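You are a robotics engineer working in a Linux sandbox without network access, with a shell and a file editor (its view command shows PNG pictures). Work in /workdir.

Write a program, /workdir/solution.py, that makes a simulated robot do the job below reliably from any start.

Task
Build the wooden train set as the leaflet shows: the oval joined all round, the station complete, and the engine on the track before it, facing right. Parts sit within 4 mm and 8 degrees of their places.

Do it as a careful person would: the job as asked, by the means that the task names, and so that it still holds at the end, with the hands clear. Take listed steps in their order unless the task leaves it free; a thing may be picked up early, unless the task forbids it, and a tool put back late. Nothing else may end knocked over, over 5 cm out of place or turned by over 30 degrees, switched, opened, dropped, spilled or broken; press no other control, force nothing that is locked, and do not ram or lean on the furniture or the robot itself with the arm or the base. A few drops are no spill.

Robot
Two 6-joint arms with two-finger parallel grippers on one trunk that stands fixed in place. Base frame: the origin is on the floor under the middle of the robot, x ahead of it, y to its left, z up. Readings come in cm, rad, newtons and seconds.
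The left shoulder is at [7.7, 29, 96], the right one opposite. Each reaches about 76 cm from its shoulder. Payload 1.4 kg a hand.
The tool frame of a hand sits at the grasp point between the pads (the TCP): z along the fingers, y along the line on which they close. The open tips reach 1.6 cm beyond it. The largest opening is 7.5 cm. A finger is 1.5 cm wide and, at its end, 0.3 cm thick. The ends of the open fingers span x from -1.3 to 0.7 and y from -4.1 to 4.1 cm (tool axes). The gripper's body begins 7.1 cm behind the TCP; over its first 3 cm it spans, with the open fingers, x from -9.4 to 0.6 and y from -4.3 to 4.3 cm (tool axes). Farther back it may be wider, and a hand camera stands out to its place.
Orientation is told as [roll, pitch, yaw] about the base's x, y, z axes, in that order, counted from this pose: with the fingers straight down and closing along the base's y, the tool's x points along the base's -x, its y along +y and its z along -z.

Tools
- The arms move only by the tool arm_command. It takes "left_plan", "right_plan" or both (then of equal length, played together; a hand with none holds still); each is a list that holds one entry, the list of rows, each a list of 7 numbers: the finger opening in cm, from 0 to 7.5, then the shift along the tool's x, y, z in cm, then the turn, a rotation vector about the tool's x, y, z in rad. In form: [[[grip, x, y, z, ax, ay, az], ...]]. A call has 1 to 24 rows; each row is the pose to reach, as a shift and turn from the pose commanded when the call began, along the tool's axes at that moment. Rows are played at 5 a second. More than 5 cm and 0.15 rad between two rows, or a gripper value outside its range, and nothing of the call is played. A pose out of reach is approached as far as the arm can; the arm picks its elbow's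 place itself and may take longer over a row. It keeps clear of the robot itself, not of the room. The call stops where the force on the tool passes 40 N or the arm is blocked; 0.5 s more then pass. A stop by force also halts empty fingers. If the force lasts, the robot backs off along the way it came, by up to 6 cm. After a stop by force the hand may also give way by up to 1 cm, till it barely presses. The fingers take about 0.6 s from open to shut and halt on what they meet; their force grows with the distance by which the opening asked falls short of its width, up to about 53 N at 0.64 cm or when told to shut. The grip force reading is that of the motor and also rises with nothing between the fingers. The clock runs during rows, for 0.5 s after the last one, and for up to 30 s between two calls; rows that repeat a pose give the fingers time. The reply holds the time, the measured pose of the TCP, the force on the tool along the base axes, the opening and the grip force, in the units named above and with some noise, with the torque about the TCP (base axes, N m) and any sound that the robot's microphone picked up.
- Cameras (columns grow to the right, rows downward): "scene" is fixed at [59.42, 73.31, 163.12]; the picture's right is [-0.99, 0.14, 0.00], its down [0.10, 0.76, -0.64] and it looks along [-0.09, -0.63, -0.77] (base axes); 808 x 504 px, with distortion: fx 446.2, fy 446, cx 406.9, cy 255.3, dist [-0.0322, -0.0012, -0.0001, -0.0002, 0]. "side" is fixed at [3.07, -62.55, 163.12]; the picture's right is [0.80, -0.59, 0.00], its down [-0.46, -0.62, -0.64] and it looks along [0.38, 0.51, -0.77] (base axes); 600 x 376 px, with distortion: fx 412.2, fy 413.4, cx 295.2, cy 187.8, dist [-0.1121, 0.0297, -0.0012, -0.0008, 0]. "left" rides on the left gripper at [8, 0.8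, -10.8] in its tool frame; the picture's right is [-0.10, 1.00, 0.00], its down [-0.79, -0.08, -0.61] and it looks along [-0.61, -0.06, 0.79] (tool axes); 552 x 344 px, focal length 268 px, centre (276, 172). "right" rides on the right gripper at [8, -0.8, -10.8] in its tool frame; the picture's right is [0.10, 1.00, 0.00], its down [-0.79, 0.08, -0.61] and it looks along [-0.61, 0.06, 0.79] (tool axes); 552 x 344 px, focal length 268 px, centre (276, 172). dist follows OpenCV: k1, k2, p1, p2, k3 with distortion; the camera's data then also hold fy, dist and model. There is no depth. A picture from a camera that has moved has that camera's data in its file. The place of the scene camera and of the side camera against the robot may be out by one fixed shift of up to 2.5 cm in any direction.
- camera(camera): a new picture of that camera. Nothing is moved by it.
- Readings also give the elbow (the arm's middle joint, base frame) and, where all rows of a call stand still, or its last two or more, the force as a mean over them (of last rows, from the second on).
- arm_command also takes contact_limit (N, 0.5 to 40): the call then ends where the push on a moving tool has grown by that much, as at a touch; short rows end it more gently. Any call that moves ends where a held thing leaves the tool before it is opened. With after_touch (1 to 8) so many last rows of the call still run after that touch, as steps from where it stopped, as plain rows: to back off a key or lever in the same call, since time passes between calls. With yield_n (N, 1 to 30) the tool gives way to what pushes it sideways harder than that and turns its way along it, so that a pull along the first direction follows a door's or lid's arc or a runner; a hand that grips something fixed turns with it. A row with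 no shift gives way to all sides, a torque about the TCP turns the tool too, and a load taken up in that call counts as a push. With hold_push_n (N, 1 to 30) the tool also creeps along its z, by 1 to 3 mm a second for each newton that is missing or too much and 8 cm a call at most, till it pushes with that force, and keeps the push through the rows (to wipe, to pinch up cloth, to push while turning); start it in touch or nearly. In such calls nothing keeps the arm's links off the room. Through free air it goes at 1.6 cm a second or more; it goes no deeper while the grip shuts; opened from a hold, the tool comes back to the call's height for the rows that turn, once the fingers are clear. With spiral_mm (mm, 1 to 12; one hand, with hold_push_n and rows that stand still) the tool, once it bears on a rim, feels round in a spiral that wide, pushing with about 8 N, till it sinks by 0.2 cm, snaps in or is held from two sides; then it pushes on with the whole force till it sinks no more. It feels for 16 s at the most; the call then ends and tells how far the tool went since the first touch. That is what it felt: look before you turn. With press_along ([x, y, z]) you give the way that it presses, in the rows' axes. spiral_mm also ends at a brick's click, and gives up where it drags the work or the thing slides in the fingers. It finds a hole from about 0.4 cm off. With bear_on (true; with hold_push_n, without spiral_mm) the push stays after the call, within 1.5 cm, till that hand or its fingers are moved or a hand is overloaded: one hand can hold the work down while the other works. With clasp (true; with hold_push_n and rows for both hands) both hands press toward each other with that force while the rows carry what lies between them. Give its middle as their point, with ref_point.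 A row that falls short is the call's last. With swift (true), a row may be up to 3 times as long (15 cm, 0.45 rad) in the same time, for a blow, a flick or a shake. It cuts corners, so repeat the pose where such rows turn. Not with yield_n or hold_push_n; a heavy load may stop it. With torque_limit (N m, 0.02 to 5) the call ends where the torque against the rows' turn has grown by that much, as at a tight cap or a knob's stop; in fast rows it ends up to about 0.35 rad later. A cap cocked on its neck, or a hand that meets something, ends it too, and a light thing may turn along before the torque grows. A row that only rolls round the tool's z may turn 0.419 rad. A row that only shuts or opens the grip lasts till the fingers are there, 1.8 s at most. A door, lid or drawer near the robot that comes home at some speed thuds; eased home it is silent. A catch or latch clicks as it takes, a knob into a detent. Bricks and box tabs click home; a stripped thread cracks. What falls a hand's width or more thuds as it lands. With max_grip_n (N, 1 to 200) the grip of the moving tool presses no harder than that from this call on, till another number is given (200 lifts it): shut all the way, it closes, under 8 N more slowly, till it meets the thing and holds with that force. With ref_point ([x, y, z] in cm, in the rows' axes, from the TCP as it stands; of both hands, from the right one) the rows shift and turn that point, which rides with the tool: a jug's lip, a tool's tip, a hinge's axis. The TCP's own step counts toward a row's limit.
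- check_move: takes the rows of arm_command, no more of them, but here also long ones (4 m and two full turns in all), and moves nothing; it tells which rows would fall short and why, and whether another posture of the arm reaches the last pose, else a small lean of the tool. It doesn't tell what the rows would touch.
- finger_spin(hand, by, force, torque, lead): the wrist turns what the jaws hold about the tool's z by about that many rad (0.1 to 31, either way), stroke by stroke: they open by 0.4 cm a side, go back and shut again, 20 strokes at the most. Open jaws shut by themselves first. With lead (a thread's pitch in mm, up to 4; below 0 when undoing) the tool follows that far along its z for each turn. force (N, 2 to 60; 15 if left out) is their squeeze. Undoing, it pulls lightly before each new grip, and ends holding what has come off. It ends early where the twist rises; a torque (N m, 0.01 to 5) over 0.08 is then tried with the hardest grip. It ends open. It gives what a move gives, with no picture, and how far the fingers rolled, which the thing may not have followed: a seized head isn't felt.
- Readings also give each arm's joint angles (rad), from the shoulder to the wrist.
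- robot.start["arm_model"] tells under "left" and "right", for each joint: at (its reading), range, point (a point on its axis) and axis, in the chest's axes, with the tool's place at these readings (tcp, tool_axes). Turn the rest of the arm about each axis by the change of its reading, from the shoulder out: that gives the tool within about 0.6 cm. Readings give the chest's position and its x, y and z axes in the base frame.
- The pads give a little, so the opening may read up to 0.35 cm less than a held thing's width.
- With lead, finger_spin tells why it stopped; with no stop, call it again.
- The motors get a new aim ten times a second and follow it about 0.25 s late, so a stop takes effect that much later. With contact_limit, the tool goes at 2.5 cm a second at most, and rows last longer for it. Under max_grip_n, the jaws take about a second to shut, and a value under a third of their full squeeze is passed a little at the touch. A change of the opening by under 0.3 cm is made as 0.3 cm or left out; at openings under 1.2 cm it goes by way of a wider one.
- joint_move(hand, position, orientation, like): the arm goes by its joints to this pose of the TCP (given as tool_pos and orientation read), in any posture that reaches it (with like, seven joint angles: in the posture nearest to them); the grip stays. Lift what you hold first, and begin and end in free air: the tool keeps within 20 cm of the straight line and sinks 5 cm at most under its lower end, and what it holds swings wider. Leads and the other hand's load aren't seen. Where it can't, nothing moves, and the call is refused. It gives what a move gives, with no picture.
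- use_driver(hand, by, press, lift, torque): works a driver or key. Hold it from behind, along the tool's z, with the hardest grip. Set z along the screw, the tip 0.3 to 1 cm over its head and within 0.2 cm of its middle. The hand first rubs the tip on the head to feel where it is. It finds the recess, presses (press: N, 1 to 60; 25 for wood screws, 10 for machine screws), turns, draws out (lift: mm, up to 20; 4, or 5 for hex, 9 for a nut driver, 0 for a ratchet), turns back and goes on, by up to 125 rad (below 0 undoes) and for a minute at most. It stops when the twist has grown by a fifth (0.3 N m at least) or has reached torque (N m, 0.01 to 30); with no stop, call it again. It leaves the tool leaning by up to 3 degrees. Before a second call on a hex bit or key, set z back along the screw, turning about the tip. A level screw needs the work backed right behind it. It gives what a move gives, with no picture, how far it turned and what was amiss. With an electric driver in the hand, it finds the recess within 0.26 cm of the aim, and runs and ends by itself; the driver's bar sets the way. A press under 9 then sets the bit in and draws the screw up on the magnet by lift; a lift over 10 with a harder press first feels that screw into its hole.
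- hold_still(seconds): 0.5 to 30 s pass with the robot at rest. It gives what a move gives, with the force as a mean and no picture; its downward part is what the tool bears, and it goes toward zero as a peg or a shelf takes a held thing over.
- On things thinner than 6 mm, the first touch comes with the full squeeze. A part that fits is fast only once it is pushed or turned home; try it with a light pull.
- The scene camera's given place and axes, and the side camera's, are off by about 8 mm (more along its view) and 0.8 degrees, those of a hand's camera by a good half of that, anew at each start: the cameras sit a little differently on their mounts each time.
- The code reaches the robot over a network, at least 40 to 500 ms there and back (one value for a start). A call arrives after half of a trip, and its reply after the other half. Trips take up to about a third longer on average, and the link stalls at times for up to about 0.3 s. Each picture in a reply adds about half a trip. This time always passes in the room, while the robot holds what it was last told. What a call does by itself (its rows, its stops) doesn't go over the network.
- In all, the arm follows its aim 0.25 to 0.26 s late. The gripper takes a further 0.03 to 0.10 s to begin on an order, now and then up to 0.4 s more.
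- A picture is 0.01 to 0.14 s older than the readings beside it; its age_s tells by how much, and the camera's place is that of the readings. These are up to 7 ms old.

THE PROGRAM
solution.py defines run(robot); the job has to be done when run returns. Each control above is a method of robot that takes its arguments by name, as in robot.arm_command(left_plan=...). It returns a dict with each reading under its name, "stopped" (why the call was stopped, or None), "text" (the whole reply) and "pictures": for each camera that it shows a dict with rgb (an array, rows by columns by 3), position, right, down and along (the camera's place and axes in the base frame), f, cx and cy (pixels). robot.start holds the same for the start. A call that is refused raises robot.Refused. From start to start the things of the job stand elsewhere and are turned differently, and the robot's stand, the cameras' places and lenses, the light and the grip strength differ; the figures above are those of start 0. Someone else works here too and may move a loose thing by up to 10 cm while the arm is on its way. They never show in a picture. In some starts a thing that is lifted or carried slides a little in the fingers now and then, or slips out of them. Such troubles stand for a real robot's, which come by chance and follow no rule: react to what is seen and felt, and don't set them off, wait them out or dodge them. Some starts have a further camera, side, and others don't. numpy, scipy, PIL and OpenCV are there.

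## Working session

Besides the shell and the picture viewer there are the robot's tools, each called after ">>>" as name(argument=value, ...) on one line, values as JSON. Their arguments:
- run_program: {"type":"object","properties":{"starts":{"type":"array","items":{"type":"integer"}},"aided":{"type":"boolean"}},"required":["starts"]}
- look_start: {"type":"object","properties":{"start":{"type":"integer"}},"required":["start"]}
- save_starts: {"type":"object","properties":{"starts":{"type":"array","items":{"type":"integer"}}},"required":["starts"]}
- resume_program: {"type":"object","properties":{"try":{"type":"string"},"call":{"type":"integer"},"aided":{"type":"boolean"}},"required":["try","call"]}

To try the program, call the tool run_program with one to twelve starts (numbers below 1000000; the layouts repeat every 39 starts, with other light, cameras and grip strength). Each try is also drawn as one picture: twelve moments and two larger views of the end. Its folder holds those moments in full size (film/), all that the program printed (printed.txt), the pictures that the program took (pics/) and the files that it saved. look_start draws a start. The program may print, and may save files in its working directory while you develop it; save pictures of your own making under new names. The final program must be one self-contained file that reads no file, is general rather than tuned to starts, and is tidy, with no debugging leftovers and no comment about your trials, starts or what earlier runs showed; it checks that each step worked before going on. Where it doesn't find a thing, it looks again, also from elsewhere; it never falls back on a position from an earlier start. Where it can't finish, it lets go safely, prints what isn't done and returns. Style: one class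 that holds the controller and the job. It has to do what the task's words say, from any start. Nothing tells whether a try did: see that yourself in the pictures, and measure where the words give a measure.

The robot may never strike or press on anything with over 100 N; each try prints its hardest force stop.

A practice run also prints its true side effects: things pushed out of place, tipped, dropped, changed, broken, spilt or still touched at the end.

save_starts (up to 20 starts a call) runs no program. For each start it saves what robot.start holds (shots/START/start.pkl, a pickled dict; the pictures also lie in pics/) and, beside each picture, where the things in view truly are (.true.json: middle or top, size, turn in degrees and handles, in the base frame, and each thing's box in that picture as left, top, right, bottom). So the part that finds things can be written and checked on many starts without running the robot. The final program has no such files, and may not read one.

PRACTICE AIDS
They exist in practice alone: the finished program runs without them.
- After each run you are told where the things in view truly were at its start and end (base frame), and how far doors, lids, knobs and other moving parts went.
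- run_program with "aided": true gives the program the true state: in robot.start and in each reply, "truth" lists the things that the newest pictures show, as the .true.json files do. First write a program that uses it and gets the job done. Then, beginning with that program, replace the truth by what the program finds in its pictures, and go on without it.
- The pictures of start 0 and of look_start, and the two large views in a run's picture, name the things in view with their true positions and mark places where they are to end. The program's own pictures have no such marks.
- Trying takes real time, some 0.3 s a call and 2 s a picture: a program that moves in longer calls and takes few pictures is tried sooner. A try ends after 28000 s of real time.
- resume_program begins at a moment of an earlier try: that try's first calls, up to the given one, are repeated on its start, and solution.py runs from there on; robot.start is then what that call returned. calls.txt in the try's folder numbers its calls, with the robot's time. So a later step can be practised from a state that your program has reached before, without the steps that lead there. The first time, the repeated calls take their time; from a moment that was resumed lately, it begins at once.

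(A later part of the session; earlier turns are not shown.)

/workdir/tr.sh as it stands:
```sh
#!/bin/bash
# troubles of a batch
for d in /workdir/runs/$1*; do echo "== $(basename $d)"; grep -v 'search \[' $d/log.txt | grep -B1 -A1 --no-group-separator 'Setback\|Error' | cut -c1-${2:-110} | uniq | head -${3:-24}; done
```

>>> run_program(starts=[0,13,12,14,15,16])

```text
start 0: the program ran to its end; ended at 1070 s after 802 calls; force stops 0; side effects: none; picture: runs/032_start0/film.png
truly, at the start (base frame, cm): toy station middle [43.5, 6.0, 74.9], turned -87.0 degrees; curved track middle [66.3, -25.6, 74.6], turned -13.0 degrees; curved track middle [52.5, -20.3, 74.6], turned 123.0 degrees; curved track middle [42.2, -23.0, 74.6], turned -105.0 degrees; curved track middle [32.0, -18.5, 74.6], turned -75.0 degrees; straight track middle [39.8, -35.7, 74.6], turned -25.0 degrees; curved track middle [61.3, 23.5, 74.6], turned 136.0 degrees; curved track middle [48.9, 22.3, 74.6], turned -140.0 degrees; curved track middle [51.6, 35.6, 74.6], turned 107.0 degrees; curved track middle [31.8, 25.7, 74.6], turned -96.0 degrees; toy engine middle [39.5, 43.1, 76.6], turned 15.0 degrees; roof post middle [61.4, -6.8, 77.0], turned -131.0 degrees; roof post middle [62.7, -47.3, 77.0], turned 2.0 degrees; toy signal middle [50.8, -31.1, 77.5], turned -53.0 degrees; toy tree middle [80.4, 44.9, 77.3], turned -61.0 degrees; toy tree middle [64.5, -0.6, 77.3], turned -82.0 degrees
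truly, at the end (base frame, cm): toy station middle [34.9, 5.5, 74.9], turned -89.0 degrees; curved track middle [30.9, 16.0, 74.6], turned -112.0 degrees; curved track middle [44.7, -10.3, 74.6], turned 24.0 degrees; curved track middle [37.1, -10.9, 74.6], turned -22.0 degrees; curved track middle [31.5, -5.9, 74.6], turned -68.0 degrees; straight track middle [50.2, 6.7, 74.6], turned 91.0 degrees; curved track middle [35.8, 21.7, 74.6], turned -156.0 degrees; curved track middle [48.9, 17.1, 74.6], turned 113.0 degrees; curved track middle [43.3, 22.1, 74.6], turned 158.0 degrees; curved track middle [49.6, -4.8, 74.6], turned 69.0 degrees; toy engine middle [30.1, 5.3, 77.6], turned -89.0 degrees; roof post middle [36.1, 2.5, 77.5], turned -60.0 degrees; roof post middle [36.1, 8.5, 77.5], turned 108.0 degrees; toy signal middle [34.2, -2.0, 78.0], turned -89.0 degrees; toy tree middle [40.2, -1.8, 77.8], turned -31.0 degrees; toy tree middle [40.0, 13.2, 77.8], turned -56.0 degrees
5 retries;  [802 t=1070] END sta 0.0/0.0/0, cur 0.6/0.1/1, cur 0.7/0.1/0, cur 1.4/0.1/0, cur 0.9/0.1/1, str 0.6/0.1/0, cur 0.9/-0.0/0, cur 1.2/-0.1/0, cur 0.7/-0.0/0, cur 0.3/-0.0/0, eng 1.2/-0.3/0, sig 1.0/-0.0/0, tre 0.7/-0.1/0, tre 0.1/0.1/0, pos 0.2/0.0/0, pos 0.1/0.0/0, roo 1.1/0.1/0

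start 13: the program ran to its end; ended at 744 s after 554 calls; force stops 0; side effects: none; picture: runs/032_start13/film.png
truly, at the start (base frame, cm): toy station middle [46.5, 11.7, 74.9], turned 22.0 degrees; curved track middle [76.1, -12.1, 74.6], turned 126.0 degrees; curved track middle [49.2, -8.7, 74.6], turned 139.0 degrees; curved track middle [47.3, -20.1, 74.6], turned 170.0 degrees; curved track middle [36.9, -5.9, 74.6], turned -84.0 degrees; straight track middle [41.9, -32.8, 74.6], turned -1.0 degrees; curved track middle [63.6, 21.0, 74.6], turned 113.0 degrees; curved track middle [49.4, 31.8, 74.6], turned 52.0 degrees; curved track middle [55.4, 45.9, 74.6], turned 74.0 degrees; curved track middle [33.0, 31.4, 74.6], turned -91.0 degrees; toy engine middle [37.5, 55.3, 76.6], turned -111.0 degrees; roof post middle [36.5, -14.9, 77.0], turned -25.0 degrees; roof post middle [30.8, -24.0, 77.0], turned 47.0 degrees; toy signal middle [66.4, -26.7, 77.5], turned -82.0 degrees; toy tree middle [65.4, 56.2, 77.3], turned -167.0 degrees; toy tree middle [64.5, -33.5, 77.3], turned 66.0 degrees
truly, at the end (base frame, cm): toy station middle [35.5, 6.3, 74.9], turned -90.0 degrees; curved track middle [74.2, -12.5, 74.6], turned 132.0 degrees; curved track middle [44.9, -9.8, 74.6], turned 23.0 degrees; curved track middle [36.5, 22.4, 74.6], turned -157.0 degrees; curved track middle [49.9, -4.3, 74.6], turned 68.0 degrees; straight track middle [50.8, 7.2, 74.6], turned 90.0 degrees; curved track middle [44.0, 22.7, 74.6], turned 157.0 degrees; curved track middle [37.4, -10.1, 74.6], turned -22.0 degrees; curved track middle [49.6, 17.7, 74.6], turned 113.0 degrees; curved track middle [31.9, -5.2, 74.6], turned -67.0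 degrees; toy engine middle [37.5, 55.3, 76.6], turned -111.0 degrees; roof post middle [35.8, -18.9, 77.0], turned 40.0 degrees; roof post middle [30.8, -24.0, 77.0], turned 47.0 degrees; toy signal middle [66.4, -26.7, 77.5], turned -82.0 degrees; toy tree middle [65.4, 56.2, 77.3], turned -167.0 degrees; toy tree middle [64.5, -33.5, 77.3], turned 66.0 degrees
10 retries;  [554 t=744] END sta 0.0/0.0/0, cur 1.5/0.1/0, cur 0.7/0.2/0, cur 1.1/0.2/0, cur 0.9/0.2/0, str 0.7/0.4/0, cur 0.1/0.3/0, cur 0.4/0.3/1, cur 0.8/0.4/0, CURVE, ENGINE, SIGNAL, TREE, TREE, POST, POST, ROOF

start 12: the program ran to its end; ended at 813 s after 595 calls; force stops 0; side effects: none; picture: runs/032_start12/film.png
truly, at the start (base frame, cm): toy station middle [42.0, 11.5, 74.9], turned -83.0 degrees; curved track middle [59.4, -3.8, 74.6], turned -116.0 degrees; curved track middle [44.7, -6.6, 74.6], turned 164.0 degrees; curved track middle [33.5, -20.5, 74.6], turned -54.0 degrees; curved track middle [27.9, -2.2, 74.6], turned -95.0 degrees; straight track middle [43.0, -35.5, 74.6], turned 0.0 degrees; curved track middle [46.8, 32.5, 74.6], turned -101.0 degrees; curved track middle [60.6, 44.2, 74.6], turned -147.0 degrees; curved track middle [36.9, 37.8, 74.6], turned 69.0 degrees; curved track middle [30.5, 26.9, 74.6], turned 160.0 degrees; toy engine middle [28.9, 54.9, 76.6], turned -12.0 degrees; roof post middle [50.2, -17.1, 77.0], turned 82.0 degrees; roof post middle [64.6, -37.7, 77.0], turned -91.0 degrees; toy signal middle [59.2, -24.1, 77.5], turned -114.0 degrees; toy tree middle [27.7, 37.9, 77.3], turned -44.0 degrees; toy tree middle [60.6, -14.1, 77.3], turned -7.0 degrees
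truly, at the end (base frame, cm): toy station middle [33.0, 5.8, 74.9], turned -91.0 degrees; curved track middle [29.4, 16.6, 74.6], turned -115.0 degrees; curved track middle [42.1, -10.4, 74.6], turned 21.0 degrees; curved track middle [34.6, -10.6, 74.6], turned -24.0 degrees; curved track middle [47.3, -4.9, 74.6], turned 66.0 degrees; straight track middle [48.3, 6.5, 74.6], turned 89.0 degrees; curved track middle [47.4, 16.9, 74.6], turned 112.0 degrees; curved track middle [34.6, 21.9, 74.6], turned -159.0 degrees; curved track middle [29.2, -5.4, 74.6], turned -69.0 degrees; curved track middle [41.9, 22.1, 74.6], turned 156.0 degrees; toy engine middle [28.2, 5.9, 77.6], turned -91.0 degrees; roof post middle [34.2, 8.8, 77.5], turned -58.0 degrees; roof post middle [34.1, 2.8, 77.5], turned 126.0 degrees; toy signal middle [32.0, -1.7, 78.0], turned -91.0 degrees; toy tree middle [38.4, 13.3, 77.8], turned 175.0 degrees; toy tree middle [38.0, -1.8, 77.8], turned 63.0 degrees
1 retries;  [595 t=813] END sta 0.0/0.0/0, cur 0.5/0.1/0, cur 0.6/-0.0/1, cur 0.3/-0.0/0, cur 0.7/-0.1/0, str 1.0/-0.1/0, cur 1.2/-0.1/1, cur 0.8/-0.0/0, cur 1.0/-0.1/0, cur 1.6/0.0/1, eng 0.3/0.2/0, sig 1.4/-0.1/0, tre 0.8/-0.0/0, tre 0.4/-0.0/0, pos 0.7/-0.0/0, pos 0.1/0.0/0, roo 1.2/0.2/1

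start 14: the program ran to its end; ended at 603 s after 485 calls; force stops 0; side effects: none; picture: runs/032_start14/film.png
truly, at the start (base frame, cm): toy station middle [43.6, 3.8, 74.9], turned 65.0 degrees; curved track middle [60.4, -23.4, 74.6], turned 151.0 degrees; curved track middle [46.0, -23.3, 74.6], turned 97.0 degrees; curved track middle [37.3, -24.4, 74.6], turned -90.0 degrees; curved track middle [29.3, -25.7, 74.6], turned -78.0 degrees; straight track middle [31.2, -49.1, 74.6], turned -84.0 degrees; curved track middle [57.9, 18.6, 74.6], turned 94.0 degrees; curved track middle [49.2, 26.0, 74.6], turned -95.0 degrees; curved track middle [39.0, 29.0, 74.6], turned 77.0 degrees; curved track middle [29.0, 32.9, 74.6], turned -73.0 degrees; toy engine middle [39.3, 54.5, 76.6], turned 95.0 degrees; roof post middle [53.9, -10.9, 77.0], turned -48.0 degrees; roof post middle [41.7, -43.3, 77.0], turned 53.0 degrees; toy signal middle [41.4, -37.2, 77.5], turned -95.0 degrees; toy tree middle [49.4, 37.6, 77.3], turned 116.0 degrees; toy tree middle [36.8, -15.1, 77.3], turned -28.0 degrees
truly, at the end (base frame, cm): toy station middle [32.0, 1.6, 74.9], turned -89.0 degrees; curved track middle [33.0, 17.8, 74.6], turned -157.0 degrees; curved track middle [41.6, -14.3, 74.6], turned 23.0 degrees; curved track middle [34.2, -14.7, 74.6], turned -22.0 degrees; curved track middle [46.7, -8.7, 74.6], turned 68.0 degrees; straight track middle [47.4, 2.8, 74.6], turned 91.0 degrees; curved track middle [28.1, 12.2, 74.6], turned -112.0 degrees; curved track middle [28.6, -9.8, 74.6], turned -67.0 degrees; curved track middle [46.0, 13.3, 74.6], turned 114.0 degrees; curved track middle [40.4, 18.2, 74.6], turned 159.0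 degrees; toy engine middle [27.2, 1.6, 77.6], turned -89.0 degrees; roof post middle [33.3, -1.3, 77.5], turned 25.0 degrees; roof post middle [33.1, 4.7, 77.5], turned -17.0 degrees; toy signal middle [31.3, -5.8, 78.0], turned -89.0 degrees; toy tree middle [37.1, 9.2, 77.8], turned 46.0 degrees; toy tree middle [37.3, -5.8, 77.8], turned 40.0 degrees
0 retries;  [485 t=603] END sta 0.0/0.0/0, cur 0.6/0.1/0, cur 0.6/0.1/1, cur 0.7/0.1/1, cur 1.3/0.1/0, str 0.8/-0.0/0, cur 1.2/0.1/1, cur 0.8/-0.0/0, cur 2.4/0.0/0, cur 1.8/0.1/0, eng 0.8/-0.1/0, sig 0.5/0.1/0, tre 0.2/-0.1/0, tre 0.6/-0.1/0, pos 0.7/-0.0/0, pos 0.4/0.0/0, roo 0.8/-0.2/1

start 15: the program ran to its end; ended at 1013 s after 683 calls; force stops 0; side effects: none; picture: runs/032_start15/film.png
truly, at the start (base frame, cm): toy station middle [33.5, -0.7, 74.9], turned -119.0 degrees; curved track middle [53.0, -26.8, 74.6], turned 95.0 degrees; curved track middle [43.5, -25.5, 74.6], turned 102.0 degrees; curved track middle [35.5, -25.2, 74.6], turned 90.0 degrees; curved track middle [24.6, -25.1, 74.6], turned -59.0 degrees; straight track middle [32.3, -41.1, 74.6], turned -101.0 degrees; curved track middle [57.3, 27.9, 74.6], turned -88.0 degrees; curved track middle [48.3, 22.7, 74.6], turned -84.0 degrees; curved track middle [39.7, 20.6, 74.6], turned -78.0 degrees; curved track middle [24.1, 32.7, 74.6], turned -73.0 degrees; toy engine middle [24.6, 45.9, 76.6], turned 85.0 degrees; roof post middle [51.7, -46.4, 77.0], turned 145.0 degrees; roof post middle [48.2, -36.2, 77.0], turned 69.0 degrees; toy signal middle [54.1, -36.2, 77.5], turned -75.0 degrees; toy tree middle [52.2, 40.6, 77.3], turned -115.0 degrees; toy tree middle [66.0, -36.6, 77.3], turned 160.0 degrees
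truly, at the end (base frame, cm): toy station middle [31.5, 6.0, 74.9], turned -91.0 degrees; curved track middle [40.5, -10.4, 74.6], turned 20.0 degrees; curved track middle [45.7, -5.0, 74.6], turned 67.0 degrees; curved track middle [33.0, -10.4, 74.6], turned -24.0 degrees; curved track middle [27.9, 16.6, 74.6], turned -114.0 degrees; straight track middle [46.8, 6.5, 74.6], turned 89.0 degrees; curved track middle [40.4, 22.2, 74.6], turned 155.0 degrees; curved track middle [27.7, -5.3, 74.6], turned -69.0 degrees; curved track middle [45.9, 16.9, 74.6], turned 111.0 degrees; curved track middle [33.0, 22.0, 74.6], turned -158.0 degrees; toy engine middle [26.6, 6.1, 77.5], turned -91.0 degrees; roof post middle [32.8, 9.0, 77.5], turned 81.0 degrees; toy signal middle [30.5, -1.5, 78.0], turned -92.0 degrees; toy tree middle [36.9, 13.4, 77.8], turned 54.0 degrees; toy tree middle [36.5, -1.6, 77.8], turned -136.0 degrees; station roof middle [32.7, 6.0, 81.0], turned 89.0 degrees
4 retries;  [683 t=1013] END sta 0.0/0.0/0, cur 0.4/0.1/1, cur 1.2/-0.0/1, cur 1.6/0.0/1, cur 1.8/-0.0/1, str 0.4/-0.0/0, cur 1.1/-0.0/0, cur 0.7/0.1/1, cur 0.3/0.0/1, cur 1.1/0.1/0, eng 1.0/0.1/0, sig 1.0/-0.0/1, tre 0.1/0.0/0, tre 0.6/-0.1/0, pos 0.5/-0.0/0, pos 0.2/0.0/0, roo 0.8/0.4/0

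start 16: the program ran to its end; ended at 1007 s after 609 calls; force stops 0; side effects: none; picture: runs/032_start16/film.png
truly, at the start (base frame, cm): toy station middle [41.6, 1.3, 74.9], turned -40.0 degrees; curved track middle [74.1, -32.5, 74.6], turned 21.0 degrees; curved track middle [58.9, -22.8, 74.6], turned -85.0 degrees; curved track middle [47.8, -30.9, 74.6], turned 52.0 degrees; curved track middle [37.4, -26.8, 74.6], turned -97.0 degrees; straight track middle [41.0, -48.0, 74.6], turned -27.0 degrees; curved track middle [63.9, 39.9, 74.6], turned 152.0 degrees; curved track middle [43.3, 19.8, 74.6], turned -80.0 degrees; curved track middle [50.8, 37.4, 74.6], turned 79.0 degrees; curved track middle [40.9, 33.0, 74.6], turned -108.0 degrees; toy engine middle [33.9, 58.0, 76.6], turned -18.0 degrees; roof post middle [50.1, -12.6, 77.0], turned 35.0 degrees; roof post middle [55.2, -39.3, 77.0], turned -161.0 degrees; toy signal middle [66.7, -23.7, 77.5], turned -67.0 degrees; toy tree middle [42.1, 46.5, 77.3], turned 47.0 degrees; toy tree middle [72.8, -40.6, 77.3], turned -83.0 degrees
truly, at the end (base frame, cm): toy station middle [34.8, -6.3, 74.9], turned -90.0 degrees; curved track middle [31.0, 4.3, 74.6], turned -113.0 degrees; curved track middle [36.0, 9.9, 74.6], turned -157.0 degrees; curved track middle [31.2, -17.6, 74.6], turned -67.0 degrees; curved track middle [36.9, -22.7, 74.6], turned -23.0 degrees; straight track middle [50.2, -5.3, 74.6], turned 90.0 degrees; curved track middle [43.4, 10.2, 74.6], turned 158.0 degrees; curved track middle [44.3, -22.3, 74.6], turned 22.0 degrees; curved track middle [49.0, 5.1, 74.6], turned 113.0 degrees; curved track middle [49.3, -16.8, 74.6], turned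 67.0 degrees; toy engine middle [30.1, -6.2, 77.5], turned -90.0 degrees; roof post middle [36.0, -3.3, 77.5], turned -137.0 degrees; roof post middle [36.0, -9.3, 77.5], turned 90.0 degrees; toy signal middle [34.0, -13.8, 78.0], turned -90.0 degrees; toy tree middle [40.0, 1.3, 77.8], turned -36.0 degrees; toy tree middle [40.0, -13.7, 77.8], turned -161.0 degrees
3 retries;  [609 t=1007] END sta 0.0/0.0/0, cur 0.7/-0.0/1, cur 1.5/-0.1/0, cur 1.0/-0.1/1, cur 0.9/-0.0/0, str 1.2/0.1/0, cur 1.0/0.1/1, cur 0.6/0.1/0, cur 1.3/0.1/0, cur 1.4/0.1/0, eng 0.9/0.3/0, sig 1.4/-0.0/0, tre 0.4/-0.0/0, tre 0.4/-0.1/0, pos 0.9/-0.0/0, pos 0.4/0.0/0, roo 1.4/0.1/1
```

```bash
cd /workdir && ./tr.sh 032 130 34
```

```text
== 032_start0
[96 t=111] step 3 curve [ 54.12 -19.76] 0.96 True 0.0
Setback: the curve is not where it was expected
[104 t=122] doubt 3 [ 52.13 -11.61   0.6 ]
  [229] grip curve l d=[-0.1 -0.1  0.4] rot=[-0.   0.  -0.1] q=0.88 w=5.38
Setback: the curve is not where it was expected
Setback: the left arm was stopped: stopped in row 1 (left hand): the held thing left the tool; the commanded pose is now the measu
[235 t=276] lost curve [62.29 24.47  0.  ]
[608 t=809] aside tree [38.53 48.82] 2.86
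Setback: the tree is not where it was expected
[618 t=826] doubt 13 [39.12 45.64  1.57]
[620 t=829] aside tree [38.57 48.86] 4.49
Setback: the tree is not where it was expected
[630 t=843] doubt 13 [39.13 45.61  1.57]
== 032_start12
  [208] peck curve r d=[ 1.  -1.3 11.9] rot=[-0.3  0.2 -0.2] q=0.96 w=3.92
Setback: the curve does not go into its seat
[211 t=286] step 4 curve [46.11 -5.23] 1.84 True 0.0
== 032_start13
[279 t=354] step 7 curve [63.58 20.56] 3.65 False 0.0
Setback: the curve is not where it was expected
[286 t=362] doubt 7 [63.11 20.76  0.6 ]
  [369] peck curve r d=[-0.6  0.8 11.6] rot=[ 0.6 -0.9  0.2] q=0.84 w=3.94
Setback: the curve does not go into its seat
[372 t=468] aside curve [37.09 22.83] 4.38
[467 t=612] step 9 curve [ 74.12 -12.96] 12.24 False 0.5
Setback: the curve is not where it was expected
[474 t=620] doubt 9 [ 73.78 -12.74   0.6 ]
[478 t=630] step 9 curve [ 74.2  -12.95] 13.52 False 0.65
Setback: the curve is not where it was expected
[485 t=641] doubt 9 [ 73.78 -12.96   0.6 ]
[487 t=645] step 9 curve [ 74.22 -12.99] 15.61 False 0.5
Setback: the curve is not where it was expected
[494 t=653] doubt 9 [ 73.88 -12.75   0.6 ]
[496 t=657] step 9 curve [ 74.35 -13.02] 17.53 False 0.5
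Setback: the curve is not where it was expected
[503 t=666] doubt 9 [ 73.82 -12.75   0.6 ]
[505 t=670] step 9 curve [ 74.25 -12.97] 18.39 False 0.65
Setback: the curve is not where it was expected
[512 t=680] doubt 9 [ 73.7  -13.01   0.6 ]
[514 t=684] step 9 curve [ 74.19 -13.01] 20.36 False 0.5
Setback: the curve is not where it was expected
[521 t=692] doubt 9 [ 73.79 -12.67   0.6 ]
[535 t=712] step 9 curve [ 74.24 -12.87] 21.9 False 0.65
Setback: the curve is not where it was expected
[544 t=726] doubt 9 [ 73.7  -12.79   0.6 ]
[546 t=730] step 9 curve [ 74.18 -12.81] 24.57 False 0.5
Setback: the curve is not where it was expected
Not in place: curve, engine, signal, tree, tree, post, post, roof
== 032_start14
== 032_start15
[351 t=513] step 11 signal [ 53.06 -36.51] 0.55 True 0.0
Setback: the signal is not where it was expected
[357 t=525] touch up 2 0.52
  [522] lifted post r d=[0.2 0.1 0. ] rot=[-0.9 -0.5  0.2] q=0.98 w=1.35
Setback: the post is not where it was expected
Setback: the right arm was stopped: stopped in row 1 (right hand): the held thing left the tool; the commanded pose is now the mea
[528 t=772] lost post [32.29  8.58  0.  ]
  [643] grip roof l d=[-2.  -0.1 -2.7] rot=[-0.  -0.   0.3] q=1.00 w=5.55
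Setback: the left arm was stopped: stopped in row 3 (left hand): the held thing left the tool; the commanded pose is now the measu
[647 t=946] lost roof [45.71 49.14  0.  ]
== 032_start16
[307 t=499] step 9 curve [ 73.85 -32.43] 6.28 False 0.0
Setback: the curve is not where it was expected
[317 t=519] doubt 9 [ 74.21 -31.96   0.6 ]
[319 t=525] step 9 curve [ 73.93 -32.4 ] 7.85 False -0.3
Setback: the curve is not where it was expected
[328 t=540] doubt 9 [ 74.23 -31.97   0.6 ]
[330 t=545] step 9 curve [ 73.92 -32.41] 8.39 False 0.0
Setback: the curve is not where it was expected
[339 t=562] doubt 9 [ 74.21 -31.99   0.6 ]
```

```bash
cd /workdir && cat lv.py; grep -n -A14 '^\[4[3-6][0-9] t' runs/032_start13/log.txt | cut -c1-140 | head -70; ls runs/032_start13 | grep '^L04[4-9]'
```

```text
# lv.py run n1 n2 ... : montage of overlay looks (nearest at or before)
import sys,glob,cv2
from mont import mont
r=glob.glob('runs/'+sys.argv[1]+'*')[0];fs=sorted(glob.glob(r+'/L*.jpg'));ims=[];lab=[]
for a in sys.argv[2:]:
    if '-' in a: lo,hi=map(int,a.split('-'));sel=[f for f in fs if lo<=int(f[-8:-4])<=hi]
    else: sel=[[f for f in fs if int(f[-8:-4])<=int(a)][-1]]
    for f in sel: ims.append(cv2.imread(f)[:,:,::-1]);lab.append(f[-8:-4])
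n=len(ims);mont(ims,1 if n==1 else 2 if n<=4 else 3,s=1 if n==1 else .66 if n<=4 else .45,label=lab)
138:[431 t=549] doubt 9 [ 74.87 -12.62   0.6 ]
139:[433 t=554] step 9 curve [ 75.37 -12.79] inf True False
140:[433 t=554] aside curve [ 75.37 -12.79] inf
141:[433 t=554] drag curve 1.42 [-6.76 -1.81  0.  ]
142:[442 t=569] doubt 9 [ 74.36 -12.78   0.6 ]
143:[445 t=576] step 9 curve [ 74.88 -12.9 ] inf True False
144:[445 t=576] aside curve [ 74.88 -12.9 ] inf
145:[445 t=576] drag curve 1.35 [-6.76 -1.81  0.  ]
146:[454 t=591] doubt 9 [ 74.12 -12.75   0.6 ]
147:[456 t=593] step 9 curve [ 74.62 -12.92] inf True False
148:[456 t=593] aside curve [ 74.62 -12.92] inf
149:[456 t=593] drag curve 1.31 [-6.76 -1.81  0.  ]
150:[465 t=609] doubt 9 [ 73.57 -12.68   0.6 ]
151:[467 t=612] step 9 curve [ 74.12 -12.96] 12.24 False 0.5
152-Setback: the curve is not where it was expected
153-[474 t=620] doubt 9 [ 73.78 -12.74   0.6 ]
154-[476 t=625] doubt 9 [31.31 -5.27  0.6 ]
155-[478 t=630] step 9 curve [ 74.2  -12.95] 13.52 False 0.65
156-Setback: the curve is not where it was expected
157-[485 t=641] doubt 9 [ 73.78 -12.96   0.6 ]
158-[485 t=641] travel hits 1.32
159-[487 t=645] step 9 curve [ 74.22 -12.99] 15.61 False 0.5
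160-Setback: the curve is not where it was expected
161-[494 t=653] doubt 9 [ 73.88 -12.75   0.6 ]
162-[496 t=657] step 9 curve [ 74.35 -13.02] 17.53 False 0.5
163-Setback: the curve is not where it was expected
164-[503 t=666] doubt 9 [ 73.82 -12.75   0.6 ]
165-[505 t=670] step 9 curve [ 74.25 -12.97] 18.39 False 0.65
L0442.jpg
L0445.jpg
L0448.jpg
L0454.jpg
L0456.jpg
L0459.jpg
L0465.jpg
L0467.jpg
L0469.jpg
L0471.jpg
L0474.jpg
L0476.jpg
L0478.jpg
L0480.jpg
L0482.jpg
L0485.jpg
L0487.jpg
L0489.jpg
L0491.jpg
L0494.jpg
L0496.jpg
L0498.jpg
```

View /workdir/runs/032_start13/film.png

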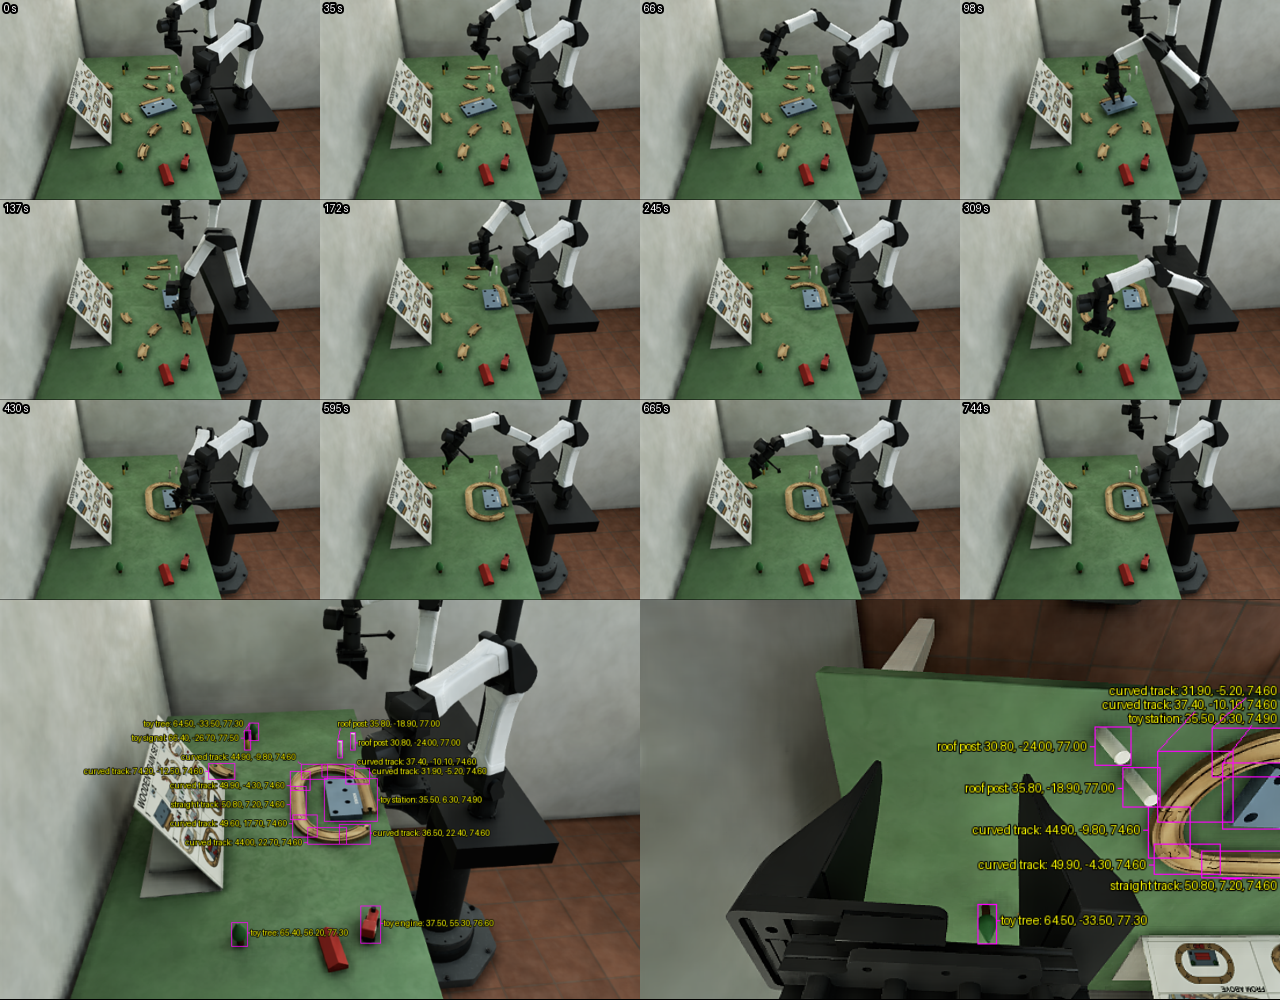

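```bash
cd /workdir && cat cl.py; python3 cl.py 032_start13 433 443; python3 cl.py 032_start13 467 473; python3 lv.py 032_start13 433 436 442 448 469 471
```

```text
# cl.py run a b : list calls with aim vs reading
from replay import *
r=glob.glob('runs/'+sys.argv[1]+'*')[0];L=load(r);off=int(open(r+'/off').read()) if os.path.exists(r+'/off') else 0
np.set_printoptions(precision=2,suppress=True,linewidth=170)
for n in range(int(sys.argv[2]),int(sys.argv[3])+1):
    name,kw,rep=L[n-off]
    if name=='camera': print(n,'cam',kw['camera']);continue
    h=kw.get('hand') or [k[:-5] for k in kw if k.endswith('_plan')][0]
    last=np.array(kw[h+'_plan'][0][-1]) if name=='arm_command' else ''
    print(n,name[:5],h[0],len(kw[h+'_plan'][0]) if name=='arm_command' else '',last,'pos',rep[h+'_tool_pos'],'F',rep[h+'_wrist_force'],'q',np.delete(rep[h+'_joint angles'],2),rep['stopped'] or '', rep['text'][:150] if len(sys.argv)>4 else '')
433 cam right
434 arm_c r 2 [ 0.  0.  0.  0. -0. -0. -0.] pos [64.42, -21.09, 89.04] F [-2.0, -0.6, -0.2] q [0.18 1.09 0.59 0.93 1.77 0.32]  
435 arm_c r 18 [ 0.   -1.01 11.89 11.35  0.01 -0.67 -1.76] pos [73.46, -11.06, 79.96] F [-6.6, -2.1, 2.9] q [ 0.34  1.26  1.01 -0.16  1.59 -1.43]  
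436 cam right
437 arm_c r 1 [ 0.   -0.24  2.05  1.26  0.   -0.01 -0.01] pos [73.49, -10.87, 77.86] F [6.7, 2.2, -2.0] q [ 0.34  1.31  0.99 -0.2   1.58 -1.44]  
438 arm_c r 1 [0.   0.18 1.09 0.64 0.   0.   0.  ] pos [73.73, -10.64, 77.22] F [-7.0, -2.1, 2.4] q [ 0.34  1.35  0.97 -0.23  1.58 -1.44]  
439 arm_c r 9 [ 0.    0.05  2.98 -6.23  0.01  0.    0.  ] pos [66.86, -12.77, 76.46] F [3.6, 1.4, -2.4] q [ 0.35  1.11  1.52 -0.54  1.58 -1.43]  
440 arm_c r 2 [ 0.   -0.09 -2.34 -1.51 -0.   -0.   -0.  ] pos [66.77, -12.81, 79.39] F [-0.4, 0.2, -0.6] q [ 0.35  1.03  1.55 -0.48  1.58 -1.43]  
441 arm_c r 15 [  0.    -0.02   0.03 -15.35  -1.     0.05  -0.04] pos [54.28, -16.98, 87.48] F [-2.6, -0.5, -0.1] q [ 0.34  0.97  0.81  1.32  1.53 -1.51]  
442 cam right
443 arm_c r 20 [ 0.   -4.76 -9.85 -2.26  0.64 -0.37  1.79] pos [62.34, -9.97, 90.1] F [-2.1, -1.2, -0.1] q [0.39 1.01 0.71 0.81 1.83 0.34]  
467 cam right
468 arm_c r 8 [ 7.15 -1.24 10.91  4.68 -0.01 -0.19 -0.01] pos [71.32, -10.52, 84.64] F [-2.7, -1.2, 0.5] q [0.34 1.29 0.53 0.44 1.85 0.21]  
469 cam right
470 arm_c r 6 [ 7.15  5.34  0.28  4.21  0.    0.   -0.  ] pos [71.31, -10.44, 77.57] F [-3.5, -1.2, 0.0] q [0.35 1.4  0.58 0.29 1.85 0.21]  
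471 cam right
472 arm_c r 7 [ 7.15 -4.88 -0.41 -4.78  0.    0.04 -0.02] pos [70.47, -10.81, 83.75] F [3.0, 1.4, -0.3] q [0.35 1.31 0.49 0.52 1.85 0.21]  
473 joint r   pos [70.4, -10.82, 83.64] F [-2.7, -1.3, 1.0] q [0.35 1.31 0.49 0.52 1.85 0.21]  
```

View /workdir/v/a.png

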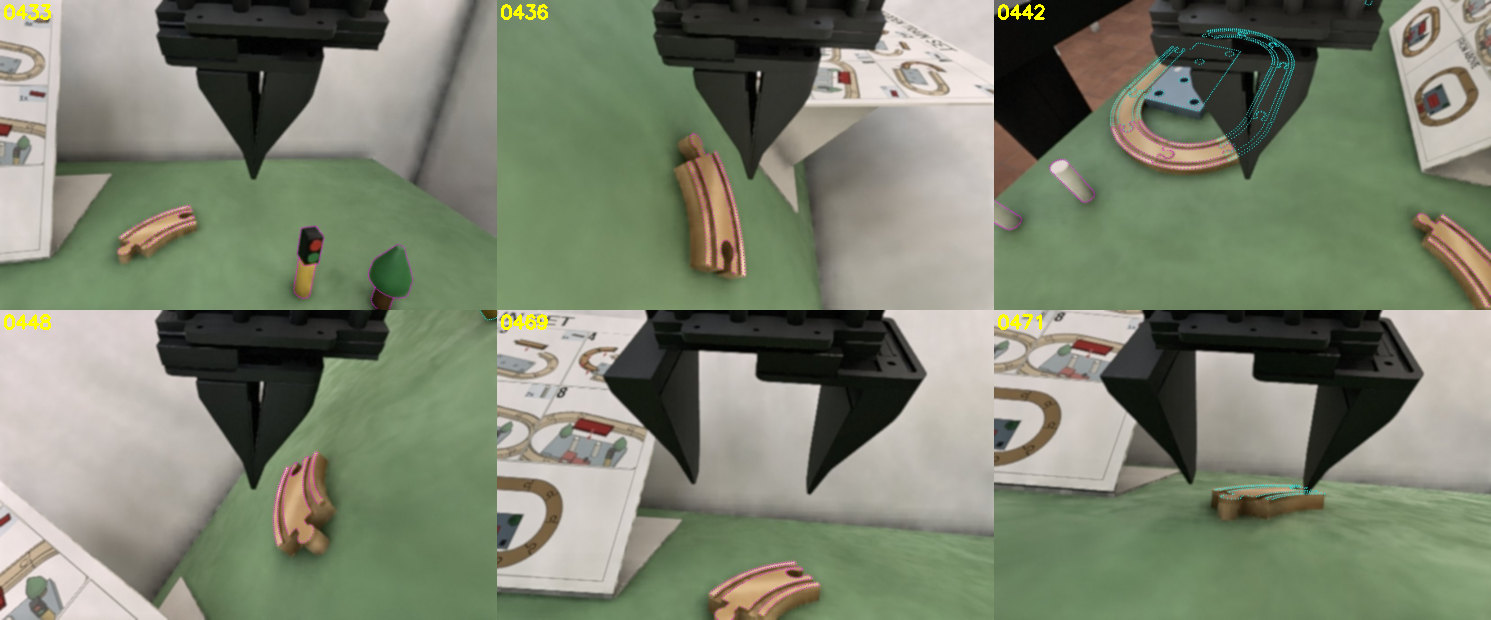

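```bash
cd /workdir && grep -n -A400 'step 12' runs/032_start0/log.txt | grep -v peck | cut -c1-130 | head -70; echo; grep -A60 '^\[307' runs/032_start16/log.txt | cut -c1-130 | head -30; python3 lv.py 032_start16 311 314 321 325 332 336 343 346 350
```

```text
125:[381 t=460] step 12 tree [65.54  0.53] 4.25 False 0.0
126-  [391] grip tree l d=[0.5 0.1 1.3] rot=[-0.  -0.2 -0.1] q=0.93 w=4.51
127-  [394] lifted tree l d=[0.4 0.  1.9] rot=[-0.1  0.   0. ] q=0.66 w=3.05
128-  [397] down tree l d=[-0.3 -0.8 -0.2] rot=[ 0.1 -0.1 -0.2] q=0.63 w=3.05
129:[400 t=488] step 12 tree [53.49 26.06] 0.46 True 0.0
130-  [407] grip tree l d=[ 0.4  1.1 -0.2] rot=[-0.2 -0.   0.1] q=0.82 w=4.54
131-  [410] lifted tree l d=[ 0.8 -0.7  3.2] rot=[-0.4 -1.1 -0.1] q=0.99 w=3.08
132-  [414] hover tree l d=[ 0.2  0.2 18.9] rot=[0.2 0.  0. ] q=0.90 w=3.08
135-  [421] after tree l d=[-0.1  0.  -0. ] rot=[-0.2 -0.2  0. ] q=0.82 w=4.17
136-[421 t=512] step 13 tree [80.71 46.35] inf True False
137-[421 t=512] aside tree [80.71 46.35] inf
138-[421 t=512] drag tree 3.0 [-6.06 -3.5   0.  ]
139-[431 t=531] doubt 13 [76.14 44.25  1.57]
140-[433 t=534] aside tree [79.01 45.62] inf
141-[433 t=534] drag tree 1.44 [-6.06 -3.5   0.  ]
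142-[442 t=550] doubt 13 [75.23 43.96  1.57]
143-[444 t=552] doubt 13 [85.82 26.63  3.01]
144-[447 t=558] doubt 13 [85.91 26.96  3.01]
145-[449 t=561] aside tree [78.06 45.81] inf
146-[449 t=561] drag tree 1.38 [-6.06 -3.5   0.  ]
147-[458 t=576] doubt 13 [75.42 42.48  1.57]
148-[460 t=579] aside tree [78.43 43.74] inf
149-[460 t=579] drag tree 1.38 [-6.06 -3.5   0.  ]
150-[470 t=595] doubt 13 [76.4  39.28  1.57]
151-[472 t=600] aside tree [79.49 39.41] inf
152-[472 t=600] drag tree 1.46 [-6.06 -3.5   0.  ]
153-[481 t=615] doubt 13 [76.16 39.59  1.57]
154-[483 t=618] aside tree [79.12 38.73] inf
155-[483 t=618] drag tree 1.42 [-6.06 -3.5   0.  ]
156-[492 t=631] doubt 13 [77.17 45.06  1.57]
157-[494 t=635] aside tree [80.2  44.93] inf
158-[494 t=635] drag tree 1.55 [-6.06 -3.5   0.  ]
159-[503 t=649] doubt 13 [75.83 43.35  1.57]
160-[505 t=653] aside tree [78.98 42.46] inf
161-[505 t=653] drag tree 1.44 [-6.06 -3.5   0.  ]
162-[516 t=671] doubt 13 [74.18 42.21  1.57]
163-[518 t=673] aside tree [76.4  39.65] inf
164-[518 t=673] drag tree 1.3 [-6.06 -3.5   0.  ]
165-[527 t=688] doubt 13 [74.1  42.11  1.57]
166-[529 t=691] doubt 13 [87.88 26.07  3.  ]
167-[531 t=694] doubt 13 [87.91 25.77  3.  ]
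168-[533 t=699] aside tree [76.15 39.3 ] inf
169-[533 t=699] drag tree 1.29 [-6.06 -3.5   0.  ]
170-[543 t=716] doubt 13 [72.44 40.87  1.57]
171-[545 t=719] aside tree [74.23 37.93] inf
172-[545 t=719] drag tree 1.19 [-6.06 -3.5   0.  ]
173-[555 t=735] doubt 13 [71.73 40.32  1.57]
174-[558 t=741] aside tree [73.16 37.34] 18.81
175-[558 t=741] aside roof [51.45 46.14] 1.29
176-  [564] grip roof l d=[-0.4  0.2  0.3] rot=[-0.2 -0.   0.1] q=1.00 w=5.6
177-  [567] lifted roof l d=[-0.4 -0.1  0.5] rot=[-0.1  0.3  0. ] q=0.99 w=4.12
178-  [570] down roof l d=[-1.  -1.4 -0. ] rot=[-0.2  0.1 -0.1] q=1.00 w=4.12
179-[573 t=758] aside tree [73.16 37.34] 9.51
180-  [581] grip tree l d=[-0.3  0.2 -0.6] rot=[ 0.  -0.1 -0.1] q=0.73 w=6.83
181-  [584] lifted tree l d=[10.6 -5.9 -4.7] rot=[ 2.1  4.1 -1.4] q=0.53 w=3.28
182-  [588] down tree l d=[-0.5 -0.6 -3.7] rot=[-0.2  0.2 -0. ] q=0.68 w=3.28
183-[591 t=785] doubt 13 [39.06 45.69  1.57]
184-[593 t=788] aside tree [36.85 43.26] 8.27
185-  [599] grip tree l d=[0.8 0.4 1. ] rot=[-0.2 -0.2  0. ] q=0.89 w=4.68
186-  [602] lifted tree l d=[1.2 1.2 1.3] rot=[ 0.1 -0.1  0.2] q=0.80 w=3.08
187-  [605] down tree l d=[-0.8 -0.5 -0.3] rot=[0.2 0.3 0.2] q=0.76 w=3.08
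188-[608 t=809] aside tree [38.53 48.82] 2.86
189-Setback: the tree is not where it was expected
190-[618 t=826] doubt 13 [39.12 45.64  1.57]
191-[620 t=829] aside tree [38.57 48.86] 4.49
192-Setback: the tree is not where it was expected
193-[630 t=843] doubt 13 [39.13 45.61  1.57]
194-[632 t=846] aside tree [38.54 48.85] 4.88
195-  [641] grip tree l d=[ 0.7 -0.5  1.2] rot=[-0.  -0.  -0.1] q=0.68 w=5.57
196-  [644] lifted tree l d=[0.8 0.3 2. ] rot=[ 0.9 -0.4  0.1] q=0.57 w=3.14

[307 t=499] step 9 curve [ 73.85 -32.43] 6.28 False 0.0
Setback: the curve is not where it was expected
[317 t=519] doubt 9 [ 74.21 -31.96   0.6 ]
[319 t=525] step 9 curve [ 73.93 -32.4 ] 7.85 False -0.3
Setback: the curve is not where it was expected
[328 t=540] doubt 9 [ 74.23 -31.97   0.6 ]
[330 t=545] step 9 curve [ 73.92 -32.41] 8.39 False 0.0
Setback: the curve is not where it was expected
[339 t=562] doubt 9 [ 74.21 -31.99   0.6 ]
[341 t=567] step 9 curve [ 73.92 -32.42] 8.72 False -0.3
  [349] grip curve r d=[1.3 0.6 0.2] rot=[-0.1 -0.1  0.3] q=0.94 w=6.44
  [352] lifted curve r d=[ 4.6 -0.   0.8] rot=[-0.4 -1.1  3.2] q=0.94 w=3.97
  [356] down curve r d=[-1.5 -0.2 -0.7] rot=[0.2 0.3 0.1] q=0.92 w=3.97
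[359 t=598] step 9 curve [ 38.94 -43.53] 1.77 True 0.0
  [368] grip curve r d=[-0.7  0.4 -0. ] rot=[0.1 0.3 0.1] q=0.99 w=5.38
  [371] lifted curve r d=[-0.2  0.1  0.1] rot=[ 0.3 -0.1 -0.3] q=0.91 w=3.95
  [375] hover curve r d=[-1.7 -1.5 16.1] rot=[-0.4  0.6 -0.1] q=0.91 w=3.95
  [377] peck curve r d=[-1.5 -1.3  5.1] rot=[-0.2  0.4 -0.2] q=0.93 w=3.95
  [377] settle curve r d=[-1.5 -1.3  5.1] rot=[-0.2  0.4 -0.2] q=0.93 w=3.95
  [379] settle curve r d=[-1.  -0.7  0.2] rot=[-0.3  0.4 -0.3] q=0.93 w=3.95
  [381] settle curve r d=[ 0.1 -0.3  0.3] rot=[-0.2  0.1 -0.1] q=0.90 w=3.95
  [384] after curve r d=[0.6 0.2 0.1] rot=[-0.  -0.   0.1] q=0.92 w=5.05
[390 t=654] END sta 0.0/0.0/0, cur 0.7/-0.0/1, cur 0.8/0.0/0, cur 1.2/0.0/0, cur 0.2/0.0/0, str 0.1/0.2/0, cur 0.8/0.2/1, cur 0.9/
[390 t=654] step 10 engine [33.43 58.29] 0.46 True 0.0
  [397] grip engine l d=[ 0.8 -0.7  0.8] rot=[ 0.   0.  -0.3] q=0.94 w=4.15
  [400] lifted engine l d=[ 1.6 -0.5  1.2] rot=[-0.1 -0.3  0.1] q=0.97 w=2.71
  [405] hover engine l d=[-0.2  1.   6.6] rot=[ 0.3  0.3 -0. ] q=0.85 w=2.71
  [407] peck engine l d=[ 0.3  0.4 -0.6] rot=[-0.2 -0.1  0.1] q=0.83 w=2.71
  [409] peck engine l d=[0.5 0.2 0.5] rot=[-0.2 -0.1  0.1] q=0.86 w=2.71
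  [412] after engine l d=[ 0.5  0.6 -0.8] rot=[1.  0.1 0. ] q=0.82 w=3.82
```

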